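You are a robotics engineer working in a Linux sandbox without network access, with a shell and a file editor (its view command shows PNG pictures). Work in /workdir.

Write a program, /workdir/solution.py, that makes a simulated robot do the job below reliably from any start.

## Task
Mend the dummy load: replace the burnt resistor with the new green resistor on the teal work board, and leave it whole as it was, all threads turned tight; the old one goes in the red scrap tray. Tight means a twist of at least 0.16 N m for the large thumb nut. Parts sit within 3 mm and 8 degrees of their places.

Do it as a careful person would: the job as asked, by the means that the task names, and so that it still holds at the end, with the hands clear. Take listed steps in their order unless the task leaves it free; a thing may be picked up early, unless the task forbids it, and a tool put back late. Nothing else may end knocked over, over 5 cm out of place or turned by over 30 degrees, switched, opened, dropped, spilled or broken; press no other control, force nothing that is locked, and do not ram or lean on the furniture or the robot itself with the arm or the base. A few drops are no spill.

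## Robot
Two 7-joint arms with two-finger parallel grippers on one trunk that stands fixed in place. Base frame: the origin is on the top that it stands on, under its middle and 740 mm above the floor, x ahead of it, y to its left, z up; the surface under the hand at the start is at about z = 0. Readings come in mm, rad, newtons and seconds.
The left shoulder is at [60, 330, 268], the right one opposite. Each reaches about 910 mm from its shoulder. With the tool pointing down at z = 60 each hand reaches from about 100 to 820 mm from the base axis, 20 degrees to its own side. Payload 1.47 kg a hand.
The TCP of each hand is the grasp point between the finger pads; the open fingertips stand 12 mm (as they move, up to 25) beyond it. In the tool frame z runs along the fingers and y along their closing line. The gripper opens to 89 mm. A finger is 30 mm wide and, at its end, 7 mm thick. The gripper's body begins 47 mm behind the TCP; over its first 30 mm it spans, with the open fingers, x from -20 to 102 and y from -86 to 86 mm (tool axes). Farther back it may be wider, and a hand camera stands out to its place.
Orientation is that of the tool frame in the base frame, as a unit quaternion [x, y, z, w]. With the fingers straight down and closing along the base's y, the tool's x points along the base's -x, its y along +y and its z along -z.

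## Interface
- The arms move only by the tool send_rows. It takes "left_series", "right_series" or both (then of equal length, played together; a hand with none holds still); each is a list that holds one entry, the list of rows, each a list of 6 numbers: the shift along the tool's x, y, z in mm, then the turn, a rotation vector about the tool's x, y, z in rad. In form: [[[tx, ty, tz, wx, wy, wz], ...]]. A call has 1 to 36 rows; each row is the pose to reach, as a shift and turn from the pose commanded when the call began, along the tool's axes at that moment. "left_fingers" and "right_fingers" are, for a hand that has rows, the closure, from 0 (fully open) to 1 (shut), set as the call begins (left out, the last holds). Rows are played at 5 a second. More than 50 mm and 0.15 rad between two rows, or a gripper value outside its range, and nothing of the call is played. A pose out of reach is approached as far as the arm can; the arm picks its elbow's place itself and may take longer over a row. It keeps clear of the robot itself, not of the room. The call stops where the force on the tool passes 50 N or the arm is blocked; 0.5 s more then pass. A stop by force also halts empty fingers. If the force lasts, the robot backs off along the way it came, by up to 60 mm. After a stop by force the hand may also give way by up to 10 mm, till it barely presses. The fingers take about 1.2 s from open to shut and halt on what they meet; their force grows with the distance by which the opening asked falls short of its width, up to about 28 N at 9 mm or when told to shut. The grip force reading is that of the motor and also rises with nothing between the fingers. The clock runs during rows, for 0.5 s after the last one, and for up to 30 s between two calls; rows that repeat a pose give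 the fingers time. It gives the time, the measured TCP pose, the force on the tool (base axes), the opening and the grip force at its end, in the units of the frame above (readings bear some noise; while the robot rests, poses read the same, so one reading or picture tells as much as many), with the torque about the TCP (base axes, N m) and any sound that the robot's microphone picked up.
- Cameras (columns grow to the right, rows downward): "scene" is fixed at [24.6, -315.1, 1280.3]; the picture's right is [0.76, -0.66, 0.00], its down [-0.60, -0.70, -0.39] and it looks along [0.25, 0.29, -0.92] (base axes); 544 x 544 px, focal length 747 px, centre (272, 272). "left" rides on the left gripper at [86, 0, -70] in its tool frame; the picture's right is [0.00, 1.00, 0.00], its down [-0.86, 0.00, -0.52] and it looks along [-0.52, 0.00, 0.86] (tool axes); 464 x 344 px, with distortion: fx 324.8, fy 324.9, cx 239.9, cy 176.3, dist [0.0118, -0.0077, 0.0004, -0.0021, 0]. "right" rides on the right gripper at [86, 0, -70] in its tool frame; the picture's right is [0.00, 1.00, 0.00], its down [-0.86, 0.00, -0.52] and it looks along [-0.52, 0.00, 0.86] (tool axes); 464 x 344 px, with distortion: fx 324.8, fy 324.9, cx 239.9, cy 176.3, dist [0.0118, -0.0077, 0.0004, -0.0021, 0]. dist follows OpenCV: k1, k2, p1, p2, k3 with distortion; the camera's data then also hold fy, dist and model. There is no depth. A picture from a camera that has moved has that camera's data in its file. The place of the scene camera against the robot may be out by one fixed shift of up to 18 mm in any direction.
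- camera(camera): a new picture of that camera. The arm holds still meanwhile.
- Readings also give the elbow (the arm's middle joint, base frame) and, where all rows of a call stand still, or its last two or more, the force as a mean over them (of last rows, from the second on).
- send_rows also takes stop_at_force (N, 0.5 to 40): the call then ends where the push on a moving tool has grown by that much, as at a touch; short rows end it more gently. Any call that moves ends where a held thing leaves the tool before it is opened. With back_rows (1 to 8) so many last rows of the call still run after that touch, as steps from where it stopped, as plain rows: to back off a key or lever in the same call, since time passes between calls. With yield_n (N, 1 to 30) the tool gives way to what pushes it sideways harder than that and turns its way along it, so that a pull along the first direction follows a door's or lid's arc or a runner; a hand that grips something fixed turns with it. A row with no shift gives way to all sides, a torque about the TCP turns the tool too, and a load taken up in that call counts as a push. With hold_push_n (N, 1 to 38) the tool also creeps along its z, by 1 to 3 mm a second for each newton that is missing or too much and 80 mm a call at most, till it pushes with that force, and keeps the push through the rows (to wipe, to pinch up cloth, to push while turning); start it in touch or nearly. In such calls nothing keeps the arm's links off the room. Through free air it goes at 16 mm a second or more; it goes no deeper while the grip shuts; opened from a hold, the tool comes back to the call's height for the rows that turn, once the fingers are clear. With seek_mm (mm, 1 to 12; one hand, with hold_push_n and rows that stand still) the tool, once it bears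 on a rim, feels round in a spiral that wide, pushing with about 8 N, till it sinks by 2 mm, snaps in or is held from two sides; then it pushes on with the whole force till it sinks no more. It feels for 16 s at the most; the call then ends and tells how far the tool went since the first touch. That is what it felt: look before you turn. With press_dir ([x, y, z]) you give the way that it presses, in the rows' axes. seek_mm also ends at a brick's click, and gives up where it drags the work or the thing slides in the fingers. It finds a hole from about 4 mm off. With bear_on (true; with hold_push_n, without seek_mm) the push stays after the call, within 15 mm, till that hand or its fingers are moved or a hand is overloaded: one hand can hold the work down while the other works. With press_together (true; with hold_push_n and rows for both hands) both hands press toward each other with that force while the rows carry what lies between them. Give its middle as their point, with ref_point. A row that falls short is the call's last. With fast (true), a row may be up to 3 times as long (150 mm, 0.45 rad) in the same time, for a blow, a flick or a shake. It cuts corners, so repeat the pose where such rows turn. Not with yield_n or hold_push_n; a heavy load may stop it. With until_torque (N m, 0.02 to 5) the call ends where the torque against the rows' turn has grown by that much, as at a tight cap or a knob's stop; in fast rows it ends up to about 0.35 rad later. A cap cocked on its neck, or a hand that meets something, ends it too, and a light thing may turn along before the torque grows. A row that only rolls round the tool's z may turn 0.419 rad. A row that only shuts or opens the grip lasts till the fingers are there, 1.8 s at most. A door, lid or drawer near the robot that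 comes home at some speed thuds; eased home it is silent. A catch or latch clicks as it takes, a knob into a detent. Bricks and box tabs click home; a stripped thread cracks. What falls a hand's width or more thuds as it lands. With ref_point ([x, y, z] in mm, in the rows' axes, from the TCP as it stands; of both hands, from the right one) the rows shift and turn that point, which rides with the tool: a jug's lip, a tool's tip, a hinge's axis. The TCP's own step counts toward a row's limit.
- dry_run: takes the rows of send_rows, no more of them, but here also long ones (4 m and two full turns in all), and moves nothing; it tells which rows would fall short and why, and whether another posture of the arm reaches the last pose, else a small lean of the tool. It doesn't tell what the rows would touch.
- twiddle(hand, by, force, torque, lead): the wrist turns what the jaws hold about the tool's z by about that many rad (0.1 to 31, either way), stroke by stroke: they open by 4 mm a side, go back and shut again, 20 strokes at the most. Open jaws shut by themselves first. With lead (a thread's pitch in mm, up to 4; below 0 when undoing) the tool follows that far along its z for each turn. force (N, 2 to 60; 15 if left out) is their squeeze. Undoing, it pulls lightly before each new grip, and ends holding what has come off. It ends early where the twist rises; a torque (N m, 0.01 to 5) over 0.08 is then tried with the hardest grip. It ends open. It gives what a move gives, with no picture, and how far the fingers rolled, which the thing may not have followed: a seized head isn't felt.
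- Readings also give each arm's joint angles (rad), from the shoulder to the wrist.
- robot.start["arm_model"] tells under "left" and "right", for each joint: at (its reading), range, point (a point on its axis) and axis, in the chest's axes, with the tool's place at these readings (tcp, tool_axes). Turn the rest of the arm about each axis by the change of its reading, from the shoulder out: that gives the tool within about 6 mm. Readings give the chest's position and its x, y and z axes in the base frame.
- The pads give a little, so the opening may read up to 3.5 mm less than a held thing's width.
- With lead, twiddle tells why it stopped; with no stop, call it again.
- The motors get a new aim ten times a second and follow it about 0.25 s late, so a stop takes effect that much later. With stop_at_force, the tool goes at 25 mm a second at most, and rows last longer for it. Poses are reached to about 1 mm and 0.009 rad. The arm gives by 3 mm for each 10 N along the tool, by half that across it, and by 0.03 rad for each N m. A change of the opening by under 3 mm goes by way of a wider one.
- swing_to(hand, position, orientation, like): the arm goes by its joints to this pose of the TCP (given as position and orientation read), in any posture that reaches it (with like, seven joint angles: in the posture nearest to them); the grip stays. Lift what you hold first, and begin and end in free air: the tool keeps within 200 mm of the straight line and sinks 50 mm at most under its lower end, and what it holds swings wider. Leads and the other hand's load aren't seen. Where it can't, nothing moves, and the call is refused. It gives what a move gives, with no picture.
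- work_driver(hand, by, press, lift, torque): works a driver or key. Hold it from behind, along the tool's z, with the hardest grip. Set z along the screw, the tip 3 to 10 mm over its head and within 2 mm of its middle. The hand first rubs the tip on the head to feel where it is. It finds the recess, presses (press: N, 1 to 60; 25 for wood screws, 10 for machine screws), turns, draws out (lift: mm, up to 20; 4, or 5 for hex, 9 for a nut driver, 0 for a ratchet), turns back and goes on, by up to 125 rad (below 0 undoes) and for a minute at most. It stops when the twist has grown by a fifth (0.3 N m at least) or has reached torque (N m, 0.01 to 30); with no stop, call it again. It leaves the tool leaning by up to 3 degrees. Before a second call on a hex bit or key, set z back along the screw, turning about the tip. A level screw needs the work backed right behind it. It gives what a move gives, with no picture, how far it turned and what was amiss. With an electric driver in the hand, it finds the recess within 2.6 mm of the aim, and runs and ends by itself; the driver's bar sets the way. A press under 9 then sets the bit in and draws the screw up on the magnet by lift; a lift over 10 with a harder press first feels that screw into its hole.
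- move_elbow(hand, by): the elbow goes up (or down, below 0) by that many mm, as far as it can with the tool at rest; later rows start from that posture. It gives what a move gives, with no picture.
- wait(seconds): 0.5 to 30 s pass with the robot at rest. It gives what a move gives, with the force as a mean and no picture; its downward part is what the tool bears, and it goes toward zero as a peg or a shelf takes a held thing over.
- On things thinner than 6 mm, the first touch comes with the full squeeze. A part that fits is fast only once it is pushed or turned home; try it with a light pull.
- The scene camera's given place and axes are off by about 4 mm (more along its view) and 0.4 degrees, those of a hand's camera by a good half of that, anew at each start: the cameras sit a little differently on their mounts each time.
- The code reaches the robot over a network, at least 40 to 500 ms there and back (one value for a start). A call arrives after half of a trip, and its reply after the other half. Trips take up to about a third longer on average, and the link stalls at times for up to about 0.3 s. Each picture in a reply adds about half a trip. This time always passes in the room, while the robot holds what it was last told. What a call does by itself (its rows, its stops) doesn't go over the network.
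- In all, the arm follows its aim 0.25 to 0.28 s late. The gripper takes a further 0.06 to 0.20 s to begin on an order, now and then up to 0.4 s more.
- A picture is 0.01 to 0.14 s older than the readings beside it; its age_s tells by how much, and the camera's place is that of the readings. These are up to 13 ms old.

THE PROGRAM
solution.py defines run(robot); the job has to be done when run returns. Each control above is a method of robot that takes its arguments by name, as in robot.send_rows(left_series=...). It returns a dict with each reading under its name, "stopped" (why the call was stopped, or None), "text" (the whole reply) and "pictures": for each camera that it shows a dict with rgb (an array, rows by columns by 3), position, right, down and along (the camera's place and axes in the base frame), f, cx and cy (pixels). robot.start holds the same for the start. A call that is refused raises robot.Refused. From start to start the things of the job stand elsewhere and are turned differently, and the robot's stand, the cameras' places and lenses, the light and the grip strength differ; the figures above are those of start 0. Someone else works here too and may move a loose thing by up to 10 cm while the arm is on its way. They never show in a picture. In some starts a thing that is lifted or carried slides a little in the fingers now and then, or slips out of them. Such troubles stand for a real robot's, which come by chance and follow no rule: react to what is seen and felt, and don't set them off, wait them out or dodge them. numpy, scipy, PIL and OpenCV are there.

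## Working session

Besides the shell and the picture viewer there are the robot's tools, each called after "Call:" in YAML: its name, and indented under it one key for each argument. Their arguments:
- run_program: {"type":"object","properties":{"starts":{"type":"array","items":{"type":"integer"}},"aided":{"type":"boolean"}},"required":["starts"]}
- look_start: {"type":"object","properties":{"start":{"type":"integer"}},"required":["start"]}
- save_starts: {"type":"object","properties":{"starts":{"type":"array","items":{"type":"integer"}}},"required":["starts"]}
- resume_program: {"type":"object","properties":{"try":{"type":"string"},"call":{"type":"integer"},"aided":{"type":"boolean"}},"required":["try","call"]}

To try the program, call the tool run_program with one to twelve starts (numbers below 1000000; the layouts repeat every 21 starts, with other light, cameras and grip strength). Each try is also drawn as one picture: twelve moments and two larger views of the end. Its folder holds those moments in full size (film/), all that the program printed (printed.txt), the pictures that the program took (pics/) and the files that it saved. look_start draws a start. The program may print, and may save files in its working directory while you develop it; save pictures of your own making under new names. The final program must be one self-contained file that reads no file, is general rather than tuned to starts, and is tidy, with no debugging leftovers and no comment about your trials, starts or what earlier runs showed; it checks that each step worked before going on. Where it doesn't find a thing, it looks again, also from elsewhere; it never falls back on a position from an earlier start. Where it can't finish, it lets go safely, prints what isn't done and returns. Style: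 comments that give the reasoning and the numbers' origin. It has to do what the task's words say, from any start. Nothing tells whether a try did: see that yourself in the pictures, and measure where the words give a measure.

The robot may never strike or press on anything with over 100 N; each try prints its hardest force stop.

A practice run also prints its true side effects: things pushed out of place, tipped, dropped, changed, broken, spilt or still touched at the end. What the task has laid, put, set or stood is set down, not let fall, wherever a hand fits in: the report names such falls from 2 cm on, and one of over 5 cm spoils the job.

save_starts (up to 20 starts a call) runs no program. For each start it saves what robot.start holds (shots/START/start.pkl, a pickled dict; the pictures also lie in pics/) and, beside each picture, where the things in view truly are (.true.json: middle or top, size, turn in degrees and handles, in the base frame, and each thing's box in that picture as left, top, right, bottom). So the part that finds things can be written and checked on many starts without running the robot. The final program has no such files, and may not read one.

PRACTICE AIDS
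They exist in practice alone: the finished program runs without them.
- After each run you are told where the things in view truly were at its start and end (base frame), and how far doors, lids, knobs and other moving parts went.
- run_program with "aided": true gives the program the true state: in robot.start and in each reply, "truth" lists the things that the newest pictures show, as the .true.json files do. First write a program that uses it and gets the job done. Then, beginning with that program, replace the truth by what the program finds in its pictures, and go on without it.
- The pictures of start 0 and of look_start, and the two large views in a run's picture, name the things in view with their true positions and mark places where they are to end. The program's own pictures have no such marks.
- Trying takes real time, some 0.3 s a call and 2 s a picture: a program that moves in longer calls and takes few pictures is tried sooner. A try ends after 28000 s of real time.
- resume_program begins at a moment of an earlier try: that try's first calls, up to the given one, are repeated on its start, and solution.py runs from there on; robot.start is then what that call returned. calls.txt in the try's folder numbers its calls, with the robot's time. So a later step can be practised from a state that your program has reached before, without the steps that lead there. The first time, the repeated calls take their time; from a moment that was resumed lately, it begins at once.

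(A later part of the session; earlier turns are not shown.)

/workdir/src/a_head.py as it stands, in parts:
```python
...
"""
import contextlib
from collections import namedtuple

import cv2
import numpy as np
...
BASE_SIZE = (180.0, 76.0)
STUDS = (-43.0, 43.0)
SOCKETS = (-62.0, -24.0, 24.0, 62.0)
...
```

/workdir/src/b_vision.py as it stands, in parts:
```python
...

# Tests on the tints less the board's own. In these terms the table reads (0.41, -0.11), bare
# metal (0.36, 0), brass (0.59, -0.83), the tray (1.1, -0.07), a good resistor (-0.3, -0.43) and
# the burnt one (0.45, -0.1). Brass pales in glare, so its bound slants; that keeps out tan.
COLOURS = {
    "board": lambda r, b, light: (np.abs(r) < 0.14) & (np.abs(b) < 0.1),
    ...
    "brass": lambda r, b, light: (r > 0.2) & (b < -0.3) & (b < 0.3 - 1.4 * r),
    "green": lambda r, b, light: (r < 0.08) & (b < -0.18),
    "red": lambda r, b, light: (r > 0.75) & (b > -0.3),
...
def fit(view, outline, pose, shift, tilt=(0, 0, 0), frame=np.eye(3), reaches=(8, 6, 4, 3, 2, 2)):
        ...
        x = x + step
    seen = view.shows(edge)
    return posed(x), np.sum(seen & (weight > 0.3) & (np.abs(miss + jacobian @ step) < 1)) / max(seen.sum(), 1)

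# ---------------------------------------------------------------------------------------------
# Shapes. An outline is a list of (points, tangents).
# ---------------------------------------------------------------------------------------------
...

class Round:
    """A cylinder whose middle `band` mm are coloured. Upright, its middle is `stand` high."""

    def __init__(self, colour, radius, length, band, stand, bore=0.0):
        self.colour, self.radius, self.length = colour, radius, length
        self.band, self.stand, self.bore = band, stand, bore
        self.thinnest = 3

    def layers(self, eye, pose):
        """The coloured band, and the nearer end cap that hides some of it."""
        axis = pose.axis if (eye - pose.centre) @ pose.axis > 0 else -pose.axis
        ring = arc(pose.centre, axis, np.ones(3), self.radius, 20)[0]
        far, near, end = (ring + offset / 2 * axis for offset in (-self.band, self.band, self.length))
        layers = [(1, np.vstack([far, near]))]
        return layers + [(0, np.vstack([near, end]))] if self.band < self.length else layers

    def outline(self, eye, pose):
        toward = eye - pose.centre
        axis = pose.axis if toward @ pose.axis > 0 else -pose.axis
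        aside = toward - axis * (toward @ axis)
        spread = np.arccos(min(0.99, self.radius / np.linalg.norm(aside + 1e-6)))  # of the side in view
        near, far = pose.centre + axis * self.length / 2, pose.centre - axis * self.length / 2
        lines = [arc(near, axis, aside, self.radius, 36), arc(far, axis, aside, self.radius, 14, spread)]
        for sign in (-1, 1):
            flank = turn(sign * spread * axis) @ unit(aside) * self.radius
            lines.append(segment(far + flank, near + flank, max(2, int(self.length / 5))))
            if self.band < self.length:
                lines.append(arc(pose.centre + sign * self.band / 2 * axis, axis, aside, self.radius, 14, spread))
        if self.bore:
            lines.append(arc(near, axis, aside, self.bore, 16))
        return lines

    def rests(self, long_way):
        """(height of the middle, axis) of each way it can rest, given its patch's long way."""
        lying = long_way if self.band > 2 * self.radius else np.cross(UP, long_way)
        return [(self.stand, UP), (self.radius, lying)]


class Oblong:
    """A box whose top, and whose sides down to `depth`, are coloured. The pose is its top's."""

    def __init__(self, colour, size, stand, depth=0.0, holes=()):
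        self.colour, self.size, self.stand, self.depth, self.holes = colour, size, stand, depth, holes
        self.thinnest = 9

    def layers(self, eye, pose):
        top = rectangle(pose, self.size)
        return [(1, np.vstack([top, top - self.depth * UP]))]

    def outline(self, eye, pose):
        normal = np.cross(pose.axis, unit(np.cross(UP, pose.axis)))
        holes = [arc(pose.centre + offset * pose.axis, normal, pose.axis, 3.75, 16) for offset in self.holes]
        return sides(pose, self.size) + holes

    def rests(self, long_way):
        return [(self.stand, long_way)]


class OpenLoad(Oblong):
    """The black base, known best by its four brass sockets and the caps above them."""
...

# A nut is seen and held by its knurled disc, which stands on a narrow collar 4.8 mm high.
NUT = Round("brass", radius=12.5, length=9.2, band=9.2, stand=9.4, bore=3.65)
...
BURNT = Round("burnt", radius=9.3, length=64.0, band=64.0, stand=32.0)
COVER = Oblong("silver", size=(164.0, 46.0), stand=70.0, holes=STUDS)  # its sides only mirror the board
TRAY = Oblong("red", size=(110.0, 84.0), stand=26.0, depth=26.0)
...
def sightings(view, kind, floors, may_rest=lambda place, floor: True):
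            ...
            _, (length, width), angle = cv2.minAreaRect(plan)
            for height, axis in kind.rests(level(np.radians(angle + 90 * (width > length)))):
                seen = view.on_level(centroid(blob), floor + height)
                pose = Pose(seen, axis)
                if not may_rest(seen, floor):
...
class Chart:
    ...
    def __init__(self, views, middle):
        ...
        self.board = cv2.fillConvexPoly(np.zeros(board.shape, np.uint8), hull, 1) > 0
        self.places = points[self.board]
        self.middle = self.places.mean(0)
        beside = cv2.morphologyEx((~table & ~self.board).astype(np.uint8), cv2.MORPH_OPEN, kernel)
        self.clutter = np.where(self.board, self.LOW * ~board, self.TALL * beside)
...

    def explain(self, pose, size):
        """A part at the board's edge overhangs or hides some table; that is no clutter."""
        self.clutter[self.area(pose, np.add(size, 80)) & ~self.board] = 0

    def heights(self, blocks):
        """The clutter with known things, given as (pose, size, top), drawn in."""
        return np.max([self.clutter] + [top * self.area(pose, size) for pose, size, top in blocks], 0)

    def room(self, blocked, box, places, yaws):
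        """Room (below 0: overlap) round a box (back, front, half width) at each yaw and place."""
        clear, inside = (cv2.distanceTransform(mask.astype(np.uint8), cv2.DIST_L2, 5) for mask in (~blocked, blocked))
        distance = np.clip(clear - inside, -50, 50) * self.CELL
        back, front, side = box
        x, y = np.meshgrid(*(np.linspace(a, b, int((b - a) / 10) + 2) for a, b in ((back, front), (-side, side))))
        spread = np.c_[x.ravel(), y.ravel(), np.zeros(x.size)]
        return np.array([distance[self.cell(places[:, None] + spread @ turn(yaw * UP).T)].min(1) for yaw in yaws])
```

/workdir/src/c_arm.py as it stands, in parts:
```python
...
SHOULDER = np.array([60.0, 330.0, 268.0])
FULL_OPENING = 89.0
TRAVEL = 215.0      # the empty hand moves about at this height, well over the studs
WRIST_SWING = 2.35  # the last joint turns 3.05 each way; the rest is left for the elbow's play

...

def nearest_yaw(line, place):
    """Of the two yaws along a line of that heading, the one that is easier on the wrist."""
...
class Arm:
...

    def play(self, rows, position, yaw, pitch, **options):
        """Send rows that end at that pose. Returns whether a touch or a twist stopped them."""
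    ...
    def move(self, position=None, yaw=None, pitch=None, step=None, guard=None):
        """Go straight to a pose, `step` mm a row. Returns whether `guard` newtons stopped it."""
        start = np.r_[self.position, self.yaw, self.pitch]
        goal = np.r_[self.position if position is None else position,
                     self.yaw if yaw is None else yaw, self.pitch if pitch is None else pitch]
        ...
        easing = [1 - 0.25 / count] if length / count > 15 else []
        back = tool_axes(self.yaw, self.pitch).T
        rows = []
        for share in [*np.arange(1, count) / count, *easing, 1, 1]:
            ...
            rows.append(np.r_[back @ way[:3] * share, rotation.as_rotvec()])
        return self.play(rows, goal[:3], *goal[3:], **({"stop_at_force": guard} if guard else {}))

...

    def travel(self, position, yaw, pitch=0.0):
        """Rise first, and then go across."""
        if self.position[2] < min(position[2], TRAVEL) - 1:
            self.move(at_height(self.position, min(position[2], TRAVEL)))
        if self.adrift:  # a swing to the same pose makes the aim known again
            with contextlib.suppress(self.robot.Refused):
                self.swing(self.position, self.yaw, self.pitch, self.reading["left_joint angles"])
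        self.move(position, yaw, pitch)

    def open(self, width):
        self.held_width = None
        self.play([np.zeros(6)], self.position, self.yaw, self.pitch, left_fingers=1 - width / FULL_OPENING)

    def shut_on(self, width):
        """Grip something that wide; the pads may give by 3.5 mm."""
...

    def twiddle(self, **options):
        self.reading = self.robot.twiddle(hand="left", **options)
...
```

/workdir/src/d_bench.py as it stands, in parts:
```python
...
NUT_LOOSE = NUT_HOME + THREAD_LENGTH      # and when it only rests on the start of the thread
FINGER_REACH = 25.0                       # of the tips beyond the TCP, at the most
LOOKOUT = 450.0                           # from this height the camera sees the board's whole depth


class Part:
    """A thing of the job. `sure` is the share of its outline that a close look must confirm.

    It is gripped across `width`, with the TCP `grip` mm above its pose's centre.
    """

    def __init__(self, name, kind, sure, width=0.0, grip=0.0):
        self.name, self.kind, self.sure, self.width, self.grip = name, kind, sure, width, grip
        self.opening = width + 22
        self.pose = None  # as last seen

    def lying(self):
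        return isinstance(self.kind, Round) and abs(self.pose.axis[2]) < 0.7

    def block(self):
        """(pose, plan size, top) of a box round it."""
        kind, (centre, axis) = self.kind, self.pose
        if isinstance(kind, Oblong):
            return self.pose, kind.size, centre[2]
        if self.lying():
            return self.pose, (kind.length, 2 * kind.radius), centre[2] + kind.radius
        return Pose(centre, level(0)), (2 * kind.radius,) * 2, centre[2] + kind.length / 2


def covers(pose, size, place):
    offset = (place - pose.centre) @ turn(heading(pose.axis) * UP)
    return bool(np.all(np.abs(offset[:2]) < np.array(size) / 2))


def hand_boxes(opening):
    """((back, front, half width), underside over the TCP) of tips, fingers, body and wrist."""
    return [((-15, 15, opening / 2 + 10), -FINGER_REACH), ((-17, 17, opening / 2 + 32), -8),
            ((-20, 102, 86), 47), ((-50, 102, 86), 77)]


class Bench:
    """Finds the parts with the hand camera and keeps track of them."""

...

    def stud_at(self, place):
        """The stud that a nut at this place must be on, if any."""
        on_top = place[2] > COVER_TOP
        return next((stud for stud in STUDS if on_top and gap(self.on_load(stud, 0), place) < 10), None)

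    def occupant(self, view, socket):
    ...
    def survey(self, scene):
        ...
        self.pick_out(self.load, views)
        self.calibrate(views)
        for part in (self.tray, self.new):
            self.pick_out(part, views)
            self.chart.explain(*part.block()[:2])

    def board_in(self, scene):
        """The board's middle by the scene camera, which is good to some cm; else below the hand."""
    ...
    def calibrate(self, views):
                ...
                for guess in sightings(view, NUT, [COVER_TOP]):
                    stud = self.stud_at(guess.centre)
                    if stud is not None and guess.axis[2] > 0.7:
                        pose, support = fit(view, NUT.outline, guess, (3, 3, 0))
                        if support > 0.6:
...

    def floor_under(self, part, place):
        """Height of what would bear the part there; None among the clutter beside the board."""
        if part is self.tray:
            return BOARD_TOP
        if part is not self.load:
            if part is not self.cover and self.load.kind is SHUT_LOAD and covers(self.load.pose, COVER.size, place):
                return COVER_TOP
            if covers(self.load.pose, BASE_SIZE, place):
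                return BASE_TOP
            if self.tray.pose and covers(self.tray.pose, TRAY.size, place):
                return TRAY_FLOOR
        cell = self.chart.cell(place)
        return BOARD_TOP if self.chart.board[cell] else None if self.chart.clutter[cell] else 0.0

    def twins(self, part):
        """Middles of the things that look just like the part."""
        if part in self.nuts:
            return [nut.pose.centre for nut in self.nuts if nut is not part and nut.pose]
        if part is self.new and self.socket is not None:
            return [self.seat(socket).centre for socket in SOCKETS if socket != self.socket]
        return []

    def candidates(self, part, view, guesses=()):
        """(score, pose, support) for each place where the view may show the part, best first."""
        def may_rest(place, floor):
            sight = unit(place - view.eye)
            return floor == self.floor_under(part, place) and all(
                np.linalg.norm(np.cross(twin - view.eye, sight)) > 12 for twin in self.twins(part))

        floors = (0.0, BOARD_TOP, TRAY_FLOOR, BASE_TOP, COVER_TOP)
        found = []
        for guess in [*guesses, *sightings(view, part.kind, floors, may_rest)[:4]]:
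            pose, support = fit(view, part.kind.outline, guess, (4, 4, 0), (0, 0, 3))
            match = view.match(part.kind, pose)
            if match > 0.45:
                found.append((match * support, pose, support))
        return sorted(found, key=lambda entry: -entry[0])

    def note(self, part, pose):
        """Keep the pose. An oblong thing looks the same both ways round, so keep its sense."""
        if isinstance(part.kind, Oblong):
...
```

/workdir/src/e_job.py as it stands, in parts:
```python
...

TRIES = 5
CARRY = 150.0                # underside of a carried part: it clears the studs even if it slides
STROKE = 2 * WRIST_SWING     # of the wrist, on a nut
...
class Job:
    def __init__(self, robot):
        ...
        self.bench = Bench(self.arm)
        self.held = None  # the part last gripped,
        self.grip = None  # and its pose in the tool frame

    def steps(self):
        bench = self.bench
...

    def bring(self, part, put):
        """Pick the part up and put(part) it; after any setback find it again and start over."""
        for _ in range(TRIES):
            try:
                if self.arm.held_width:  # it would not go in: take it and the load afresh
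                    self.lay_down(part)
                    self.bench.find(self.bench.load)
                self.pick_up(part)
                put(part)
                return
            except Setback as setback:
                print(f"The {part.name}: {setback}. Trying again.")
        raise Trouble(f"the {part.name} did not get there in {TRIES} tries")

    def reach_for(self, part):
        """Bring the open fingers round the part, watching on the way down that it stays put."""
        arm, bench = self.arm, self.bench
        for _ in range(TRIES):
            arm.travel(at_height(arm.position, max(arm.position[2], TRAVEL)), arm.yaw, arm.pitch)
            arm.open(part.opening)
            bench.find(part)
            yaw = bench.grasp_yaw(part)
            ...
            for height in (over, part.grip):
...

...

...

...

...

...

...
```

```bash
cd /workdir; cp -r src src_v1; python - <<'E'
p='src/b_vision.py'; s=open(p).read()
def rep(a,b,n=1):
    global s
    assert s.count(a)>=1,a
    s=s.replace(a,b)
rep('''# Tests on the tints less the board's own. In these terms the table reads (0.41, -0.11), bare
# metal (0.36, 0), brass (0.59, -0.83), the tray (1.1, -0.07), a good resistor (-0.3, -0.43) and
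# the burnt one (0.45, -0.1). Brass pales in glare, so its bound slants; that keeps out tan.
''','''# Tests on the tints less the board's own. In these terms the table reads (0.41, -0.11), bare metal
# and the black base (0.35, 0), brass (0.59, -0.83), the tray (1.1, -0.07), the burnt resistor's
# brown caps (0.46, -0.14), and a good resistor (-0.4, -0.3), or a third of that in deep shade.
# Brass pales in glare, so its bound slants; that keeps out tan.
''')
rep('(r < 0.08) & (b < -0.18),','(r < 0.05) & (r + 2 * b < -0.22),')
rep('''    seen = view.shows(edge)
''','''    seen = view.shows(edge) & tangents.any(1)
''')
rep('''# Shapes. An outline is a list of (points, tangents).''','''# Shapes. An outline is a list of (points, tangents); a hidden point has no tangent.''')
a=s.index('class Round:'); b=s.index('class Oblong:')
s=s[:a]+'''class Round:
    """A cylinder whose middle `band` mm are coloured. It may come to rest at `tilts` degrees."""

    thinnest = 3
    reversible = True  # it looks the same from both ends

    def __init__(self, colour, radius, length, band=None, tilts=()):
        self.colour, self.radius, self.length, self.tilts = colour, radius, length, tilts
        self.band = band or length
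        self.stand = self.height(UP)

    def height(self, axis):
        """Of its middle over what it rests on."""
        return self.radius * np.hypot(axis[0], axis[1]) + self.length / 2 * abs(axis[2])

    def plan(self, axis):
        """Its length and width as seen from above."""
        return self.length * np.hypot(axis[0], axis[1]) + 2 * self.radius * abs(axis[2]), 2 * self.radius

    def rests(self, long_way):
        """Its axis in each way that it may rest, given the long way of its patch."""
        return [turn(np.radians(tilt) * level(heading(long_way) + eighth * np.pi / 4)) @ UP
                for tilt in self.tilts for eighth in range(8 if tilt % 180 else 1)]

    def layers(self, eye, pose):
        """The coloured band, and the nearer end cap that hides some of it."""
        axis = pose.axis if (eye - pose.centre) @ pose.axis > 0 else -pose.axis
        ring = arc(pose.centre, axis, np.ones(3), self.radius, 20)[0]
        far, near, end = (ring + offset / 2 * axis for offset in (-self.band, self.band, self.length))
        layers = [(1, np.vstack([far, near]))]
        return layers + [(0, np.vstack([near, end]))] if self.band < self.length else layers

    def outline(self, eye, pose):
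        toward = eye - pose.centre
        axis = pose.axis if toward @ pose.axis > 0 else -pose.axis
        aside = toward - axis * (toward @ axis)
        spread = np.arccos(min(0.99, self.radius / np.linalg.norm(aside + 1e-6)))  # of the side in view
        near, far = pose.centre + axis * self.length / 2, pose.centre - axis * self.length / 2
        lines = [arc(near, axis, aside, self.radius, 36), arc(far, axis, aside, self.radius, 14, spread)]
        for sign in (-1, 1):
            flank = turn(sign * spread * axis) @ unit(aside) * self.radius
            lines.append(segment(far + flank, near + flank, max(2, int(self.length / 5))))
            if self.band < self.length:
                lines.append(arc(pose.centre + sign * self.band / 2 * axis, axis, aside, self.radius, 14, spread))
        return lines


class Nut(Round):
    """A knurled disc, by which it is seen and held, with a narrow collar below it."""

    reversible = False
    BORE = 3.65
    COLLAR = Round("brass", radius=8.0, length=4.8)
    COLLAR_DROP = 7.0  # from the disc's middle to the collar's

    def height(self, axis):
        return max(super().height(axis), self.COLLAR.height(axis) + self.COLLAR_DROP * axis[2])

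    def collar(self, pose):
        return Pose(pose.centre - self.COLLAR_DROP * pose.axis, pose.axis)

    def layers(self, eye, pose):
        return super().layers(eye, pose) + self.COLLAR.layers(eye, self.collar(pose))

    def outline(self, eye, pose):
        centre, axis = pose
        from_above = (eye - centre) @ axis > 0
        mouth = centre + axis * (self.length / 2 if from_above else -self.stand)
        lines = super().outline(eye, pose) + [arc(mouth, axis, eye - centre, self.BORE, 16)]
        underside = centre - axis * self.length / 2
        for points, tangents in self.COLLAR.outline(eye, self.collar(pose)):
            rays = eye - points
            crossing = points + rays * ((underside - points) @ axis / (rays @ axis))[:, None]
            behind_disc = from_above & (np.linalg.norm(crossing - underside, axis=1) < self.radius + 1)
            lines.append((points, tangents * ~behind_disc[:, None]))
        return lines


'''+s[b:]
rep('''    def __init__(self, colour, size, stand, depth=0.0, holes=()):
        self.colour, self.size, self.stand, self.depth, self.holes = colour, size, stand, depth, holes
        self.thinnest = 9

''','''    thinnest = 9
    reversible = True

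    def __init__(self, colour, size, stand, depth=0.0, holes=()):
        self.colour, self.size, self.stand, self.depth, self.holes = colour, size, stand, depth, holes

    def height(self, axis):
        return self.stand

    def plan(self, axis):
        return self.size

    def rests(self, long_way):
        return [long_way]

''')
rep('''
    def rests(self, long_way):
        return [(self.stand, long_way)]
''','')
a=s.index('# A nut is seen and held'); b=s.index('COVER = Oblong')
s=s[:a]+'''# At 47 degrees a nut rests on the edges of disc and collar; a resistor may lean on something.
NUT = Nut("brass", radius=12.5, length=9.2, tilts=(0, 47, 90, 180))
RESISTOR = Round("green", radius=9.3, length=64.0, band=46.0, tilts=(0, 30, 60, 90))
BURNT = Round("burnt", radius=9.3, length=64.0, tilts=RESISTOR.tilts)
'''+s[b:]
rep('''            for height, axis in kind.rests(level(np.radians(angle + 90 * (width > length)))):
                seen = view.on_level(centroid(blob), floor + height)
''','''            for axis in kind.rests(level(np.radians(angle + 90 * (width > length)))):
                seen = view.on_level(centroid(blob), floor + kind.height(axis))
''')
a=s.index('    def explain(self')
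s=s[:a]+'''    def explain(self, pose, size):
        """A known thing, and the strip of board or table that it hides, is no clutter."""
        self.clutter[self.area(pose, np.add(size, 30))] = 0
        self.clutter[self.area(pose, np.add(size, 80)) & ~self.board] = 0

    def room(self, blocks):
        """A function that tells how far points are sideways from anything higher (below 0: in it).

        blocks: known things as (pose, size, top); later ones are drawn over earlier ones.
        The table counts as 1 mm high, so that points below that have to stay on the board.
        """
        heights = 1.0 * ~self.board
        for pose, size, top in blocks:
            heights[self.area(pose, size)] = top
        heights = np.maximum(heights, self.clutter)
        tops = np.unique(heights)
        clear, inside = (np.array([cv2.distanceTransform(mask.astype(np.uint8), cv2.DIST_L2, 5) for mask in masks])
                         for masks in (heights <= tops[:, None, None], heights > tops[:, None, None]))
        distances = np.clip(clear - inside, -50, 50) * self.CELL

        def least(points):
            layer = np.searchsorted(tops[1:], points[..., 2])
            return distances[(layer, *self.cell(points))].min(-1)

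        return least
'''
open(p,'w').write(s)

p='src/c_arm.py'; s=open(p).read()
rep('''def nearest_yaw(line, place):''','''def easy_yaw(yaw, place):
    """The nearest yaw that leaves the wrist some play there."""
    return np.clip(yaw, outward(place) - WRIST_SWING, outward(place) + WRIST_SWING)


def nearest_yaw(line, place):''')
rep('''        start = np.r_[self.position, self.yaw, self.pitch]
        goal = np.r_''','''        start = self.aim()
        goal = np.r_''')
a=s.index('        back = tool_axes(self.yaw, self.pitch).T\n        rows = []'); b=s.index('        return self.play(rows, goal[:3]')
s=s[:a]+'''        rows = self.rows_through([start + share * way for share in [*np.arange(1, count) / count, *easing, 1, 1]])
'''+s[b:]
rep('''    def play(self, rows,''','''    def aim(self):
        return np.r_[self.position, self.yaw, self.pitch]

    def rows_through(self, aims):
        back = tool_axes(self.yaw, self.pitch).T
        return [np.r_[back @ (aim[:3] - self.position), Rotation.from_matrix(back @ tool_axes(*aim[3:])).as_rotvec()]
                for aim in aims]

    def reaches(self, position, yaw, pitch):
        """Whether the arm can travel over that pose and come down to it."""
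        over = np.r_[at_height(position, TRAVEL), yaw, pitch]
        rows = self.rows_through([*np.linspace(self.aim(), over, 7)[1:], np.r_[position, yaw, pitch]])
        return "every row is in reach" in self.robot.dry_run(left_series=[np.array(rows).tolist()])["text"]

    def play(self, rows,''')
a=s.index('    def shut_on('); b=s.index('    def twiddle')
s=s[:a]+'''    def shut(self):
        """Grip. No part is under 9 mm thick in any direction."""
        self.play([np.zeros(6)], self.position, self.yaw, self.pitch, left_fingers=1.0)
        if self.reading["left_width"] < 8:
            raise Setback("the fingers did not shut on it")
        self.held_width = self.reading["left_width"]

'''+s[b:]
open(p,'w').write(s)
E
grep -n "held_width - 5" src/c_arm.py
```

```text
121:        if self.held_width and self.reading["left_width"] < self.held_width - 5:
```

```bash
cd /workdir; python - <<'E'
p='src/c_arm.py'; s=open(p).read()
def rep(a,b,n=1):
    global s
    assert s.count(a)>=1,a
    s=s.replace(a,b)
rep('''FULL_OPENING = 89.0
''','''FULL_OPENING = 89.0
EMPTY = 8.0         # fingers that shut further hold nothing: no part is that thin
''')
rep('self.reading["left_width"] < self.held_width - 5:','self.reading["left_width"] < EMPTY:')
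rep('''        """Grip. No part is under 9 mm thick in any direction."""
        self.play([np.zeros(6)], self.position, self.yaw, self.pitch, left_fingers=1.0)
        if self.reading["left_width"] < 8:
''','''        opening = self.reading["left_width"]
        self.play([np.zeros(6)], self.position, self.yaw, self.pitch, left_fingers=1.0)
        if self.reading["left_width"] < EMPTY:
            self.open(min(opening, FULL_OPENING))
''')
open(p,'w').write(s)

p='src/d_bench.py'; s=open(p).read()
a=s.index('FINGER_REACH = 25.0'); b=s.index('class Bench:')
s=s[:a]+'''LOOKOUT = 450.0                           # from this height the camera sees the board's whole depth

FINGER_REACH = 25.0  # of the tips beyond the TCP, when the fingers are nearly shut
PAD = 18.0           # round parts are held this far beyond the TCP, so that the tips clear the board
CLEARANCE = 22.0     # the fingers open by this much more than what they take
# The hand can pitch this far down at the board: a quarter turn, enough to stand a fallen part up.
PITCHES = np.radians([-30, -15, 0, 20, 40, 60])
PITCHED_SWING = 0.8  # only with the wrist this near its middle does the forearm stay well up

# offset: of the TCP from the part's middle; width: of the part between the fingers.
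Grasp = namedtuple("Grasp", "offset yaw pitch width")


class Part:
    """A thing of the job. `sure` is the share of its outline that a close look must confirm.

    Upright, it is gripped across `width`, with the TCP `grip` mm above its pose's centre.
    """

    def __init__(self, name, kind, sure, width=0.0, grip=0.0):
        self.name, self.kind, self.sure, self.width, self.grip = name, kind, sure, width, grip
        self.pose = None  # as last seen
        self.missed = []  # grasps that did not work where it is now

    def upright(self):
        if isinstance(self.kind, Oblong):
            return True
        return (abs(self.pose.axis[2]) if self.kind.reversible else self.pose.axis[2]) > np.cos(0.2)

    def block(self):
        """(pose, plan size, top) of a box round it."""
        kind, (centre, axis) = self.kind, self.pose
        top = centre[2] + (kind.height(-axis) if isinstance(kind, Round) else 0)
        return Pose(centre, level(heading(axis))), kind.plan(axis), top


def covers(pose, size, place):
    offset = (place - pose.centre) @ turn(heading(pose.axis) * UP)
    return bool(np.all(np.abs(offset[:2]) < np.array(size) / 2))


def spread(*spans):
    """Points that fill a box, at most 10 mm apart."""
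    ticks = [np.linspace(low, high, int(np.ceil((high - low) / 10)) + 1) for low, high in spans]
    return np.stack(np.meshgrid(*ticks), -1).reshape(-1, len(spans))


@functools.cache
def hand_points(opening):
    """Points on the lower faces of fingertips, fingers, body, camera and wrist, in the tool frame."""
    boxes = [(-15, 15, opening / 2 + 10, FINGER_REACH, 12), (-17, 17, opening / 2 + 32, 12, -43),
             (-20, 102, 86, -43, -73), (-50, 102, 86, -73, -110), (-55, 55, 55, -110, -215), (-112, 55, 60, -215, -290)]
    return np.vstack([spread(xs, (-side, side), zs) for back, front, side, low, high in boxes
                      for xs, zs in (((back, front), (low, low)), ((back, back), (high, low)), ((front, front), (high, low)))])


def set_down_pitch(axis):
    """The pitch that brings a round part, held with this axis in the tool frame, nearest upright.

    If upright is out of range it is laid on its side, or failing that on its head.
    """
    lean = np.arctan2(axis[0], -axis[2])
    return min(wrap(lean + np.pi / 2 * np.array([0, 1, -1, 2])),
               key=lambda pitch: not PITCHES[0] - 0.06 < pitch < PITCHES[-1] + 0.06)


'''+s[b:]
a=s.index('    def floor_under(')
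s=s[:a]+'''    def floor_under(self, part, place):
        """Height of what would bear the part there; None among the clutter beside the board."""
        if part is self.tray:
            return BOARD_TOP
        if part is not self.load:
            if part is not self.cover and covers(self.cover.pose, COVER.size, place):
                return self.cover.pose.centre[2]
            if covers(self.load.pose, BASE_SIZE, place):
                return BASE_TOP
            if covers(self.tray.pose, TRAY.size, place):
                return TRAY_FLOOR
        cell = self.chart.cell(place)
        return BOARD_TOP if self.chart.board[cell] else None if self.chart.clutter[cell] else 0.0

    def twins(self, part):
        """Middles of the things that look just like the part."""
        if part in self.nuts:
            return [nut.pose.centre for nut in self.nuts if nut is not part and nut.pose]
        if part is self.new and self.socket is not None:
            return [self.seat(socket).centre for socket in SOCKETS if socket != self.socket]
        return []

    def candidates(self, part, view, guesses=()):
        """(score, pose, support) for each place where the view may show the part, best first."""
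        def is_twin(place):
            sight = unit(place - view.eye)
            return any(np.linalg.norm(np.cross(twin - view.eye, sight)) < 12 for twin in self.twins(part))

        def may_rest(place, floor):
            round_about = place + 8 * np.array([level(quarter * np.pi / 2) for quarter in range(4)])
            return any(self.floor_under(part, spot) == floor for spot in round_about) and not is_twin(place)

        kind = part.kind
        floors = {0.0, BOARD_TOP, TRAY_FLOOR, BASE_TOP, self.cover.pose.centre[2] if self.cover.pose else 0.0}
        guesses = [*guesses, *sightings(view, kind, floors, may_rest)[:8]]
        fits = [fit(view, kind.outline, guess, (4, 4, 0), (0, 0, 12 if isinstance(kind, Round) else 3))
                for guess in guesses]
        if part.width and not any(support >= part.sure for _, support in fits):  # it may be propped up
            fits += [fit(view, kind.outline, guess, (4, 4, 8), (8, 8, 8), reaches=(12, 8, 6, 4, 3, 2, 2))
                     for guess in guesses[:4]]
        found = []
        for pose, support in fits:
            match = view.match(kind, pose)
            if match > 0.45 and not is_twin(pose.centre):
                found.append((match * support * (1.15 if pose.axis[2] == 1 else 1), pose, support))
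        return sorted(found, key=lambda entry: -entry[0])

    def note(self, part, pose):
        """Keep the pose. A thing that looks the same both ways round keeps its sense."""
        if part.kind.reversible:
            sense = part.pose.axis if part.pose else level(outward(pose.centre)) + 2 * UP
            pose = Pose(pose.centre, pose.axis * (1 if pose.axis @ sense >= 0 else -1))
        if part is self.load and part.kind is SHUT_LOAD:
            self.cover.pose = pose
            if part.pose and gap(part.pose.centre, pose.centre) < 2:
                return  # within the cover's play on its studs: the load itself has not moved
        part.pose = pose

    def recognise(self, part, view):
        """Update the part's pose from a close look, if that shows it beyond doubt."""
        guesses = [part.pose]
        stud = self.stud_under(part, part.pose)
        if stud is not None:
            guesses = [Pose(self.on_load(stud, z), UP) for z in (NUT_HOME, NUT_LOOSE)]
        found = self.candidates(part, view, guesses)
        if not found or found[0][2] < part.sure:
            return False
        pose = found[0][1]
        stud = self.stud_under(part, pose)
        if stud is not None:  # its height is where the line of sight to it passes the stud
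            sight, axis = pose.centre - view.eye, self.on_load(stud, 0)
            share = (axis - view.eye)[:2] @ sight[:2] / (sight[:2] @ sight[:2])
            pose = Pose(at_height(axis, np.clip(view.eye[2] + share * sight[2], NUT_HOME, NUT_LOOSE)), UP)
        self.note(part, pose)
        return True

    def stays(self, part):
        """Whether a new look shows the part where it was, or its colour if it is half hidden."""
        before, view = part.pose, self.arm.look()
        if not self.recognise(part, view):
            return view.match(part.kind, before) > 0.35
        swing = np.linalg.norm(part.pose.axis - before.axis) * max(part.kind.plan(before.axis)) / 2
        return max(np.linalg.norm(part.pose.centre - before.centre), swing) < 4

    def confirm(self, part):
        """Look at the part from right above it, if need be from two sides. Returns the view of it."""
        arm, misses = self.arm, 0
        for _ in range(4):
            before = part.pose.centre
            yaw = self.view_yaw(part)
            if misses:
                yaw -= np.copysign(2.0, yaw - outward(before))
            arm.travel(at_height(before, max(TRAVEL, arm.position[2]) if arm.held_width else TRAVEL), yaw)
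            view = arm.look()
            if not self.recognise(part, view):
                misses += 1
                if misses == 2:
                    break
            elif gap(before, part.pose.centre) < 15:
                return view
        return None

    def find(self, part):
        """Look where the part was, then at the load, then all over. Returns the view of it."""
        if part.pose and not self.in_socket(part) and (view := self.confirm(part)):
            return view
        last = part.pose
        if isinstance(part.kind, Round):  # it may be in the load, or have been moved with it
            view = self.find(self.load)
            if self.socket is not None and self.occupant(view, self.socket) is part.kind:
                part.pose = self.seat(self.socket)
                return view
        nearby = [at_height(last.centre, 330)] if last else []
        for eye in nearby + self.lookouts(self.chart.middle):
            tried = []
            for _, pose, _ in self.candidates(part, self.arm.look_down(eye)):
                if len(tried) < 3 and all(gap(pose.centre, place) > 30 for place in tried):
                    tried.append(pose.centre)
                    self.note(part, pose)
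                    if view := self.confirm(part):
                        return view
                    part.pose = last
        raise Trouble(f"the {part.name} is nowhere to be seen")

    # Room for the hand

    def blocks(self, but):
        """The known things but one, as (pose, plan size, top)."""
        def post(offset, width, top):
            return Pose(self.on_load(offset, top), self.load.pose.axis), (width, width), top

        tray, load = self.tray.pose, self.load.pose
        return [self.tray.block(), (tray, np.subtract(TRAY.size, 12), TRAY_FLOOR),
                (load, np.add(BASE_SIZE, (2 * PLUG, 0)), BASE_TOP),
                *(post(socket, 27, SOCKET_RIM) for socket in SOCKETS),
                *(post(socket, 19, BASE_TOP + RESISTOR.length) for socket in SOCKETS if socket != self.socket),
                *(part.block() for part in (self.new, self.burnt, self.cover, *self.nuts) if part.pose and part is not but),
                *(post(stud, 7, STUD_TIP) for stud in STUDS)]

    def fixed_yaw(self, part):
        """The yaw for a part that leaves no choice, else None."""
        centre, axis = part.pose
        if part is self.cover:
            return within_wrist(heading(axis), centre)
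        if part is self.tray or self.in_socket(part):  # in the load the fingers only fit across the row
            return nearest_yaw(heading(axis if part is self.tray else self.load.pose.axis), centre)
        return outward(centre) if self.stud_under(part, part.pose) is not None else None

    def view_yaw(self, part):
        if part is self.load:  # from its side, where its resistors do not hide each other
            return nearest_yaw(heading(part.pose.axis) + np.pi / 2, part.pose.centre)
        return self.grasps(part)[0].yaw

    def holds(self, part):
        """(grasp, flaw) for each way to take a loose round part, whatever stands round it."""
        kind, (centre, axis) = part.kind, part.pose
        if part.upright():
            yaws = outward(centre) + np.linspace(-1, 1, 25) * WRIST_SWING
            ends = [UP]
        else:
            yaws = within_wrist(heading(axis) + np.arange(8) * np.pi / 4, centre)[::1 if axis[2] < -0.9 else 2]
            ends = [axis, -axis] if kind.reversible else [axis]
        for yaw, pitch, end, aside in itertools.product(yaws, PITCHES, ends, (0, -10, 10)):
            swing = abs(yaw - outward(centre))
            if swing > (WRIST_SWING + 0.2 if abs(pitch) < 0.4 else PITCHED_SWING):
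                continue
            axes = tool_axes(yaw, pitch)
            endwise = abs(end @ axes[:, 1]) > 0.4  # the fingers close on its ends, not on its flanks
            offset = (0 if endwise else part.grip - PAD) * end - axes @ [aside, 0, PAD]
            tips = offset[2] - FINGER_REACH * np.cos(pitch) - 15 * abs(np.sin(pitch))
            lift = max(0, 2 - kind.height(axis) - tips)  # that keeps the fingertips off the floor
            # What the grasp leaves to be done: setting the part down first, and any tilt after that.
            after = tool_axes(0, pitch if endwise else set_down_pitch(axes.T @ end)) @ axes.T @ end
            chores = 10 * bool(pitch or not part.upright()) + 10 * np.arccos(np.clip(after[2], -1, 1)) + 5 * endwise
            flaw = chores + 1.5 * lift + 3 * swing + 2 * abs(pitch) + 0.3 * abs(aside)
            yield Grasp(offset + lift * UP, yaw, pitch, kind.plan(axis)[0 if endwise else 1]), flaw

    def grasps(self, part):
        """The ways to take the part, best first: clear of other things, and with it in sight."""
        centre, yaw = part.pose.centre, self.fixed_yaw(part)
        if yaw is not None:
            return [Grasp(part.grip * UP, yaw, 0.0, part.width)]
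        room = self.chart.room(self.blocks(part))

        def merit(hold):
            grasp, flaw = hold
            tcp, axes = centre + grasp.offset, tool_axes(grasp.yaw, grasp.pitch)
            hand = room(tcp + hand_points(round(grasp.width + CLEARANCE)) @ axes.T)
            sight = room(np.linspace(centre, tcp + axes @ CAMERA_PLACE, 15)[2:])
            missed = sum(abs(grasp.yaw - old.yaw) + abs(grasp.pitch - old.pitch) < 0.5 for old in part.missed)
            return min(hand, 20) + 2 * min(hand - 4, 0) + 0.5 * np.clip(sight, -5, 15) - flaw - 15 * missed

        return [grasp for grasp, _ in sorted(self.holds(part), key=merit, reverse=True)]

    def grasp(self, part):
        for grasp in self.grasps(part)[:40]:
            if self.arm.reaches(part.pose.centre + grasp.offset, grasp.yaw, grasp.pitch):
                return grasp
        raise Trouble(f"the {part.name} is out of reach")

    def spots(self, part, grip, pitch):
        """(pose, yaw) for each spot to lay the part at, the roomiest and handiest first.

        grip is its pose in the tool frame, and pitch the hand's when it lets go.
        """
        kind, blocks = part.kind, self.blocks(part)
        if part in self.nuts and self.socket is None:  # the cover comes off next, and needs the most room
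            pose, _ = self.spots(self.cover, Pose(self.cover.grip * UP, level(0)), 0.0)[0]
            blocks.append((pose, COVER.size, pose.centre[2]))
        room = self.chart.room(blocks)

        # All as seen from the board under the part's middle, at yaw 0.
        axis = tool_axes(0, pitch) @ grip.axis
        middle = (BOARD_TOP + kind.height(axis)) * UP
        points = np.vstack([hand_points(round(part.width + CLEARANCE)), np.linspace(grip.centre, CAMERA_PLACE, 15)])
        hand = middle + (points - grip.centre) @ tool_axes(0, pitch).T
        length, width = kind.plan(axis)
        foot = spread((-length / 2, length / 2), (-width / 2, width / 2), (0.5, 0.5)) @ turn(heading(axis) * UP).T
        # A part that is not upright yet is taken again with the hand at an end of its pitch.
        ends = [] if part is self.cover or axis[2] > 0.9 else PITCHES[[0, -1]]
        later = [middle + (points - PAD * UP) @ tool_axes(0, end).T for end in ends]

        places = self.chart.places
        places = places[(gap(places, SHOULDER) > (400 if pitch or later else 280)) & (gap(places, SHOULDER) < 580)]
        yaws = heading(self.load.pose.axis) + np.pi / 4 * np.arange(8)
        spots = []
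        for yaw in yaws:
            swing = np.abs(wrap(yaw - heading((places - SHOULDER).T)))
            near = places[swing < (PITCHED_SWING if pitch or later else WRIST_SWING)]
            for_hand, for_foot, *for_later = (room(near[:, None] + shape[shape[:, 2] < Chart.TALL] @ turn(yaw * UP).T)
                                              for shape in (hand, foot, *later))
            # Well away from the other things it neither hides them nor is in the way of taking them.
            merit = (np.minimum(for_hand, 25) + 0.4 * np.minimum(for_foot, 60) + sum(np.minimum(for_later, 20))
                     - 0.03 * gap(near, self.load.pose.centre) - 2 * np.abs(wrap(yaw - heading((near - SHOULDER).T))))
            fits = np.minimum(for_hand, for_foot) > 3
            spots += [(score, Pose(place + middle, turn(yaw * UP) @ axis), within_wrist(yaw, place))
                      for score, place in zip(merit[fits], near[fits])]
        if not spots:
            raise Trouble(f"there is no room on the board for the {part.name}")
        return [spot[1:] for spot in sorted(spots, key=lambda spot: -spot[0])]
'''
rep('''    def stud_at(self, place):
        """The stud that a nut at this place must be on, if any."""
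        on_top = place[2] > COVER_TOP
        return next((stud for stud in STUDS if on_top and gap(self.on_load(stud, 0), place) < 10), None)
''','''    def in_tray(self, part):
        return self.floor_under(part, part.pose.centre) == TRAY_FLOOR

    def stud_under(self, part, pose):
        """The stud that the part must be on at this pose, if any."""
        on_top = part in self.nuts and pose.centre[2] > COVER_TOP and pose.axis[2] > 0.9
        return next((stud for stud in STUDS if on_top and gap(self.on_load(stud, 0), pose.centre) < 10), None)
''')
rep('''                    stud = self.stud_at(guess.centre)
                    if stud is not None and guess.axis[2] > 0.7:
''','''                    stud = self.stud_under(self.nuts[0], guess)
                    if stud is not None:
''')
rep('''        self.calibrate(views)
        for part in (self.tray, self.new):
            self.pick_out(part, views)
            self.chart.explain(*part.block()[:2])
''','''        self.calibrate(views)
        self.chart.explain(self.load.pose, np.add(BASE_SIZE, (2 * PLUG, 0)))
        for part in (self.tray, self.new):
            self.pick_out(part, views)
            self.chart.explain(*part.block()[:2])
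''')
open(p,'w').write(s)

p='src/a_head.py'; s=open(p).read()
rep('import contextlib\n','import contextlib\nimport functools\nimport itertools\n')
rep('''STUDS = (-43.0''','''PLUG = 16.0           # stands out at one end
STUDS = (-43.0''')
open(p,'w').write(s)

p='src/b_vision.py'; s=open(p).read()
rep('''        self.places = points[self.board]
        self.middle = self.places.mean(0)
''','''        self.middle = points[self.board].mean(0)
        self.places = points[::3, ::3][self.board[::3, ::3]] * [1, 1, 0]
''')
open(p,'w').write(s)
E
```

```text
(no output)
```

```bash
cd /workdir; python - <<'E'
p='src/d_bench.py'; s=open(p).read()
def rep(a,b,n=1):
    global s
    assert s.count(a)>=1,a
    s=s.replace(a,b)
rep('''# offset: of the TCP from the part's middle; width: of the part between the fingers.
Grasp = namedtuple("Grasp", "offset yaw pitch width")''','''# offset: of the TCP from the part's middle; width: of the part between the fingers; axis: the
# part's, toward the end that is to be its top; set_down: the pitch at which to let go of it.
Grasp = namedtuple("Grasp", "offset yaw pitch width axis set_down")''')
rep('''    lean = np.arctan2(axis[0], -axis[2])
    return min(wrap(lean + np.pi / 2 * np.array([0, 1, -1, 2])),
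               key=lambda pitch: not PITCHES[0] - 0.06 < pitch < PITCHES[-1] + 0.06)
''','''    pitches = wrap(np.arctan2(axis[0], -axis[2]) + np.pi / 2 * np.array([0, 1, -1, 2])).round(3)
    return next(pitch for pitch in pitches if PITCHES[0] - 0.06 < pitch < PITCHES[-1] + 0.06)
''')
rep('(1.15 if pose.axis[2] == 1 else 1)','(1.15 if abs(pose.axis[2]) > 0.999 else 1)')
rep('''            after = tool_axes(0, pitch if endwise else set_down_pitch(axes.T @ end)) @ axes.T @ end
''','''            set_down = pitch if endwise else set_down_pitch(axes.T @ end)
            after = tool_axes(0, set_down) @ axes.T @ end
''')
rep('yaw, pitch, kind.plan(axis)[0 if endwise else 1]), flaw','yaw, pitch, kind.plan(axis)[0 if endwise else 1], end, set_down), flaw')
rep('''            return [Grasp(part.grip * UP, yaw, 0.0, part.width)]''','''            return [Grasp(part.grip * UP, yaw, 0.0, part.width, part.pose.axis if part is self.cover else UP, 0.0)]''')
rep('''        self.pose = None  # as last seen
''','''        self.opening = width + CLEARANCE
        self.pose = None  # as last seen
''')
rep('hand_points(round(part.width + CLEARANCE))','hand_points(round(part.opening))')
open(p,'w').write(s)

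p='src/e_job.py'; s=open(p).read()
rep('TRIES = 5\n','TRIES = 8\n')
rep('''        self.held = None  # the part last gripped,
        self.grip = None  # and its pose in the tool frame
''','''        self.held = None   # the part last gripped,
        self.grasp = None  # how it was taken,
        self.grip = None   # and its pose in the tool frame
''')
a=s.index('    def bring('); b=s.index('    def insert(')
s=s[:a]+'''    def bring(self, part, put):
        """Pick the part up and put(part) it; after any setback find it again and start over."""
        bench = self.bench
        for _ in range(TRIES):
            try:
                if self.arm.held_width:  # it is askew or would not go in: take it and the load afresh
                    self.lay_down(part)
                    bench.find(bench.load)
                self.arm.rise()
                bench.find(part)
                if part is not bench.burnt or not bench.in_tray(part):
                    self.pick_up(part)
                    put(part)
                return
            except Setback as setback:
                print(f"The {part.name}: {setback}. Trying again.")
        raise Trouble(f"the {part.name} did not get there in {TRIES} tries")

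    def reach_for(self, part):
        """Bring the open fingers round the part, watching on the way down that it stays put."""
        arm, bench = self.arm, self.bench
        for _ in range(3):
            grasp = bench.grasp(part)
            part.missed.append(grasp)
            arm.open(grasp.width + CLEARANCE)
            arm.travel(at_height(part.pose.centre + grasp.offset, TRAVEL), grasp.yaw, grasp.pitch)
            # First stop: the fingertips 12 mm over its top.
            over = part.block()[2] + 12 + FINGER_REACH - (part.pose.centre + grasp.offset)[2]
            for height in (over, 0):
                if arm.move(part.pose.centre + grasp.offset + height * UP, guard=6):
                    break
                # One in a socket is placed by the load, and is hard to see among its neighbours.
                if not bench.in_socket(part) and not bench.stays(part):
                    break
            else:
                return grasp
            arm.rise()
            bench.find(part)
        raise Setback("the fingers could not get round it")

    def pick_up(self, part):
        arm, bench = self.arm, self.bench
        self.held, self.grasp = part, self.reach_for(part)
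        if bench.stud_under(part, part.pose) is not None:
            self.unscrew(part)
        else:
            arm.shut()
        position, axes = arm.measured()
        self.grip = Pose(axes.T @ (part.pose.centre - position), axes.T @ self.grasp.axis)
        start = arm.position
        if arm.move(start + 25 * UP, guard=15):
            arm.move(start, guard=4)
            arm.open(self.grasp.width + CLEARANCE)
            raise Setback("it is caught on something")
        part.missed = []
        arm.move(at_height(start, self.carry_height(part)))
        # The pads may give by 3.5 mm.
        if self.grasp.pitch or not part.upright() or not -4.5 < arm.held_width - part.width < 2.5:
            raise Setback("it has to be stood up first")

    def carry_height(self, part):
        return CARRY + part.kind.stand + np.linalg.norm(self.grip.centre)

    def carry(self, part, place, yaw, pitch=0.0):
        """Take the part over that place. It is turned at the end that is further from the load."""
        arm, load = self.arm, self.bench.load.pose.centre
        start, goal = (at_height(end, self.carry_height(part)) for end in (arm.position, place))
        if gap(start, load) > gap(goal, load):
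            arm.travel(start, easy_yaw(yaw, start))
        else:
            arm.travel(goal, easy_yaw(arm.yaw, goal))
        arm.travel(goal, yaw, pitch)

    def measure_grip(self, part):
        """See how the part sits in the fingers now; it may have slid down in them."""
        view = self.arm.look()
        position, axes = view.tool
        centre, axis = position + axes @ self.grip.centre, axes @ self.grip.axis
        # Its colour shows the slide to a few mm; its edges settle the matter.
        slid = sorted((Pose(centre - slide * UP, axis) for slide in range(-9, 28, 3)),
                      key=lambda pose: -view.match(part.kind, pose))
        pose, support = max((fit(view, part.kind.outline, guess, (1, 1, 3), (0, 0, 1), axes, (6, 4, 3, 2, 2))
                             for guess in [Pose(centre, axis), *slid[:3]]), key=lambda result: result[1])
        if support < part.sure:
            raise Setback("it sits askew in the fingers")
        self.grip = Pose(axes.T @ (pose.centre - position), axes.T @ pose.axis)

    def tcp_for(self, centre):
        """Where the TCP must be for the held part's middle to be there."""
        return centre - tool_axes(self.arm.yaw, self.arm.pitch) @ self.grip.centre

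    def touch_down(self, part, pose):
        """Lower the part until it bears, and let go."""
        tcp = self.tcp_for(pose.centre)
        if not (self.arm.move(tcp + 10 * UP, guard=4) or self.arm.move(tcp - 15 * UP, step=3, guard=3)):
            raise Setback("there was nothing under it")
        self.release(part, pose)

    def release(self, part, pose):
        self.arm.open(self.grasp.width + CLEARANCE)
        part.pose = pose

    def lay_down(self, part):
        """Set the part on a free spot of the board, as near to upright as the hand can turn it."""
        bench, pitch = self.bench, self.grasp.set_down
        for pose, yaw in bench.spots(part, self.grip, pitch)[:40]:
            if self.arm.reaches(pose.centre - tool_axes(yaw, pitch) @ self.grip.centre, yaw, pitch):
                break
        else:
            raise Trouble(f"no free spot for the {part.name} is in reach")
        self.carry(part, pose.centre, yaw, pitch)
        self.touch_down(part, pose)
        bench.find(part)
        if bench.floor_under(part, part.pose.centre) != BOARD_TOP:
            raise Setback("it did not stay on the board")

'''+s[b:]
rep('arm.shut_on(nut.width)','arm.shut()')
rep('''        bench.find(bench.load)
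        bench.cover.pose = bench.load.pose
        self.bring''','''        bench.find(bench.load)
        self.bring''')
rep('''            centre = at_height(tray.pose.centre, TRAY_FLOOR + part.kind.stand)
            self.carry(part, centre, bench.grasp_yaw(tray))
''','''            centre = at_height(tray.pose.centre, TRAY_FLOOR + part.kind.stand)
            self.carry(part, centre, bench.fixed_yaw(tray))
''')
rep('''        self.touch_down(part, centre)
        self.confirm_in_tray(part)

    def confirm_in_tray(self, part):
        self.bench.find(self.bench.tray)
        self.bench.find(part)
        if self.bench.floor_under(part, part.pose.centre) != TRAY_FLOOR:
''','''        self.touch_down(part, Pose(centre, UP))
        bench.find(tray)
        bench.find(part)
        if not bench.in_tray(part):
''')
rep('''        self.release(part, centre)
        bench.find(part)
        if not bench.in_socket''','''        self.release(part, Pose(centre, UP))
        bench.find(part)
        if not bench.in_socket''')
rep('self.release(cover, centre)','self.release(cover, Pose(centre, load.pose.axis))')
rep('self.release(nut, centre)','self.release(nut, Pose(centre, UP))')
rep('''        yaw = np.clip(arm.yaw, middle - WRIST_SWING, middle + WRIST_SWING)
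        self.insert(nut, centre, yaw, STUD''','''        self.insert(nut, centre, easy_yaw(arm.yaw, centre), STUD''')
rep('self.bench.stud_at(nut.pose.centre) is None','self.bench.stud_under(nut, nut.pose) is None')
rep('''        try:
            self.confirm_in_tray(bench.burnt)
        except Setback:
            self.bring(bench.burnt, self.put_in_tray)
''','''        bench.find(bench.tray)
        self.bring(bench.burnt, self.put_in_tray)  # only a look, if it is still there
''')
rep('''                self.arm.open(self.held.opening)
            self.arm.move(at_height(self.arm.position, max(self.arm.position[2], TRAVEL + 60)))''','''                self.arm.open(self.grasp.width + CLEARANCE)
            self.arm.rise(TRAVEL + 60)''')
open(p,'w').write(s)

p='src/c_arm.py'; s=open(p).read()
rep('''    def travel(self, position, yaw, pitch=0.0):
        """Rise first, and then go across."""
        if self.position[2] < min(position[2], TRAVEL) - 1:
            self.move(at_height(self.position, min(position[2], TRAVEL)))
''','''    def rise(self, height=TRAVEL):
        if self.position[2] < height - 1:
            self.move(at_height(self.position, height))

    def travel(self, position, yaw, pitch=0.0):
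        """Rise first, and then go across."""
        self.rise(min(position[2], TRAVEL))
''')
rep('''        self.move(position, yaw, pitch)

    def open''','''        if not np.allclose(self.aim(), np.r_[position, yaw, pitch], atol=0.002):
            self.move(position, yaw, pitch)

    def open''')
rep('''left_fingers=1 - width / FULL_OPENING)''','''left_fingers=max(0.0, 1 - width / FULL_OPENING))''')
rep('self.open(min(opening, FULL_OPENING))','self.open(opening)')
open(p,'w').write(s)
E
grep -n "stud_at\|grasp_yaw\|free_spot\|shut_on\|\.lying\|\.bore" src/[a-e]*.py; sed -n '/^def run(robot)/,$p' src/e_job.py | head -3
```

```text
def run(robot):
    job = Job(robot)
    steps = job.steps()
```

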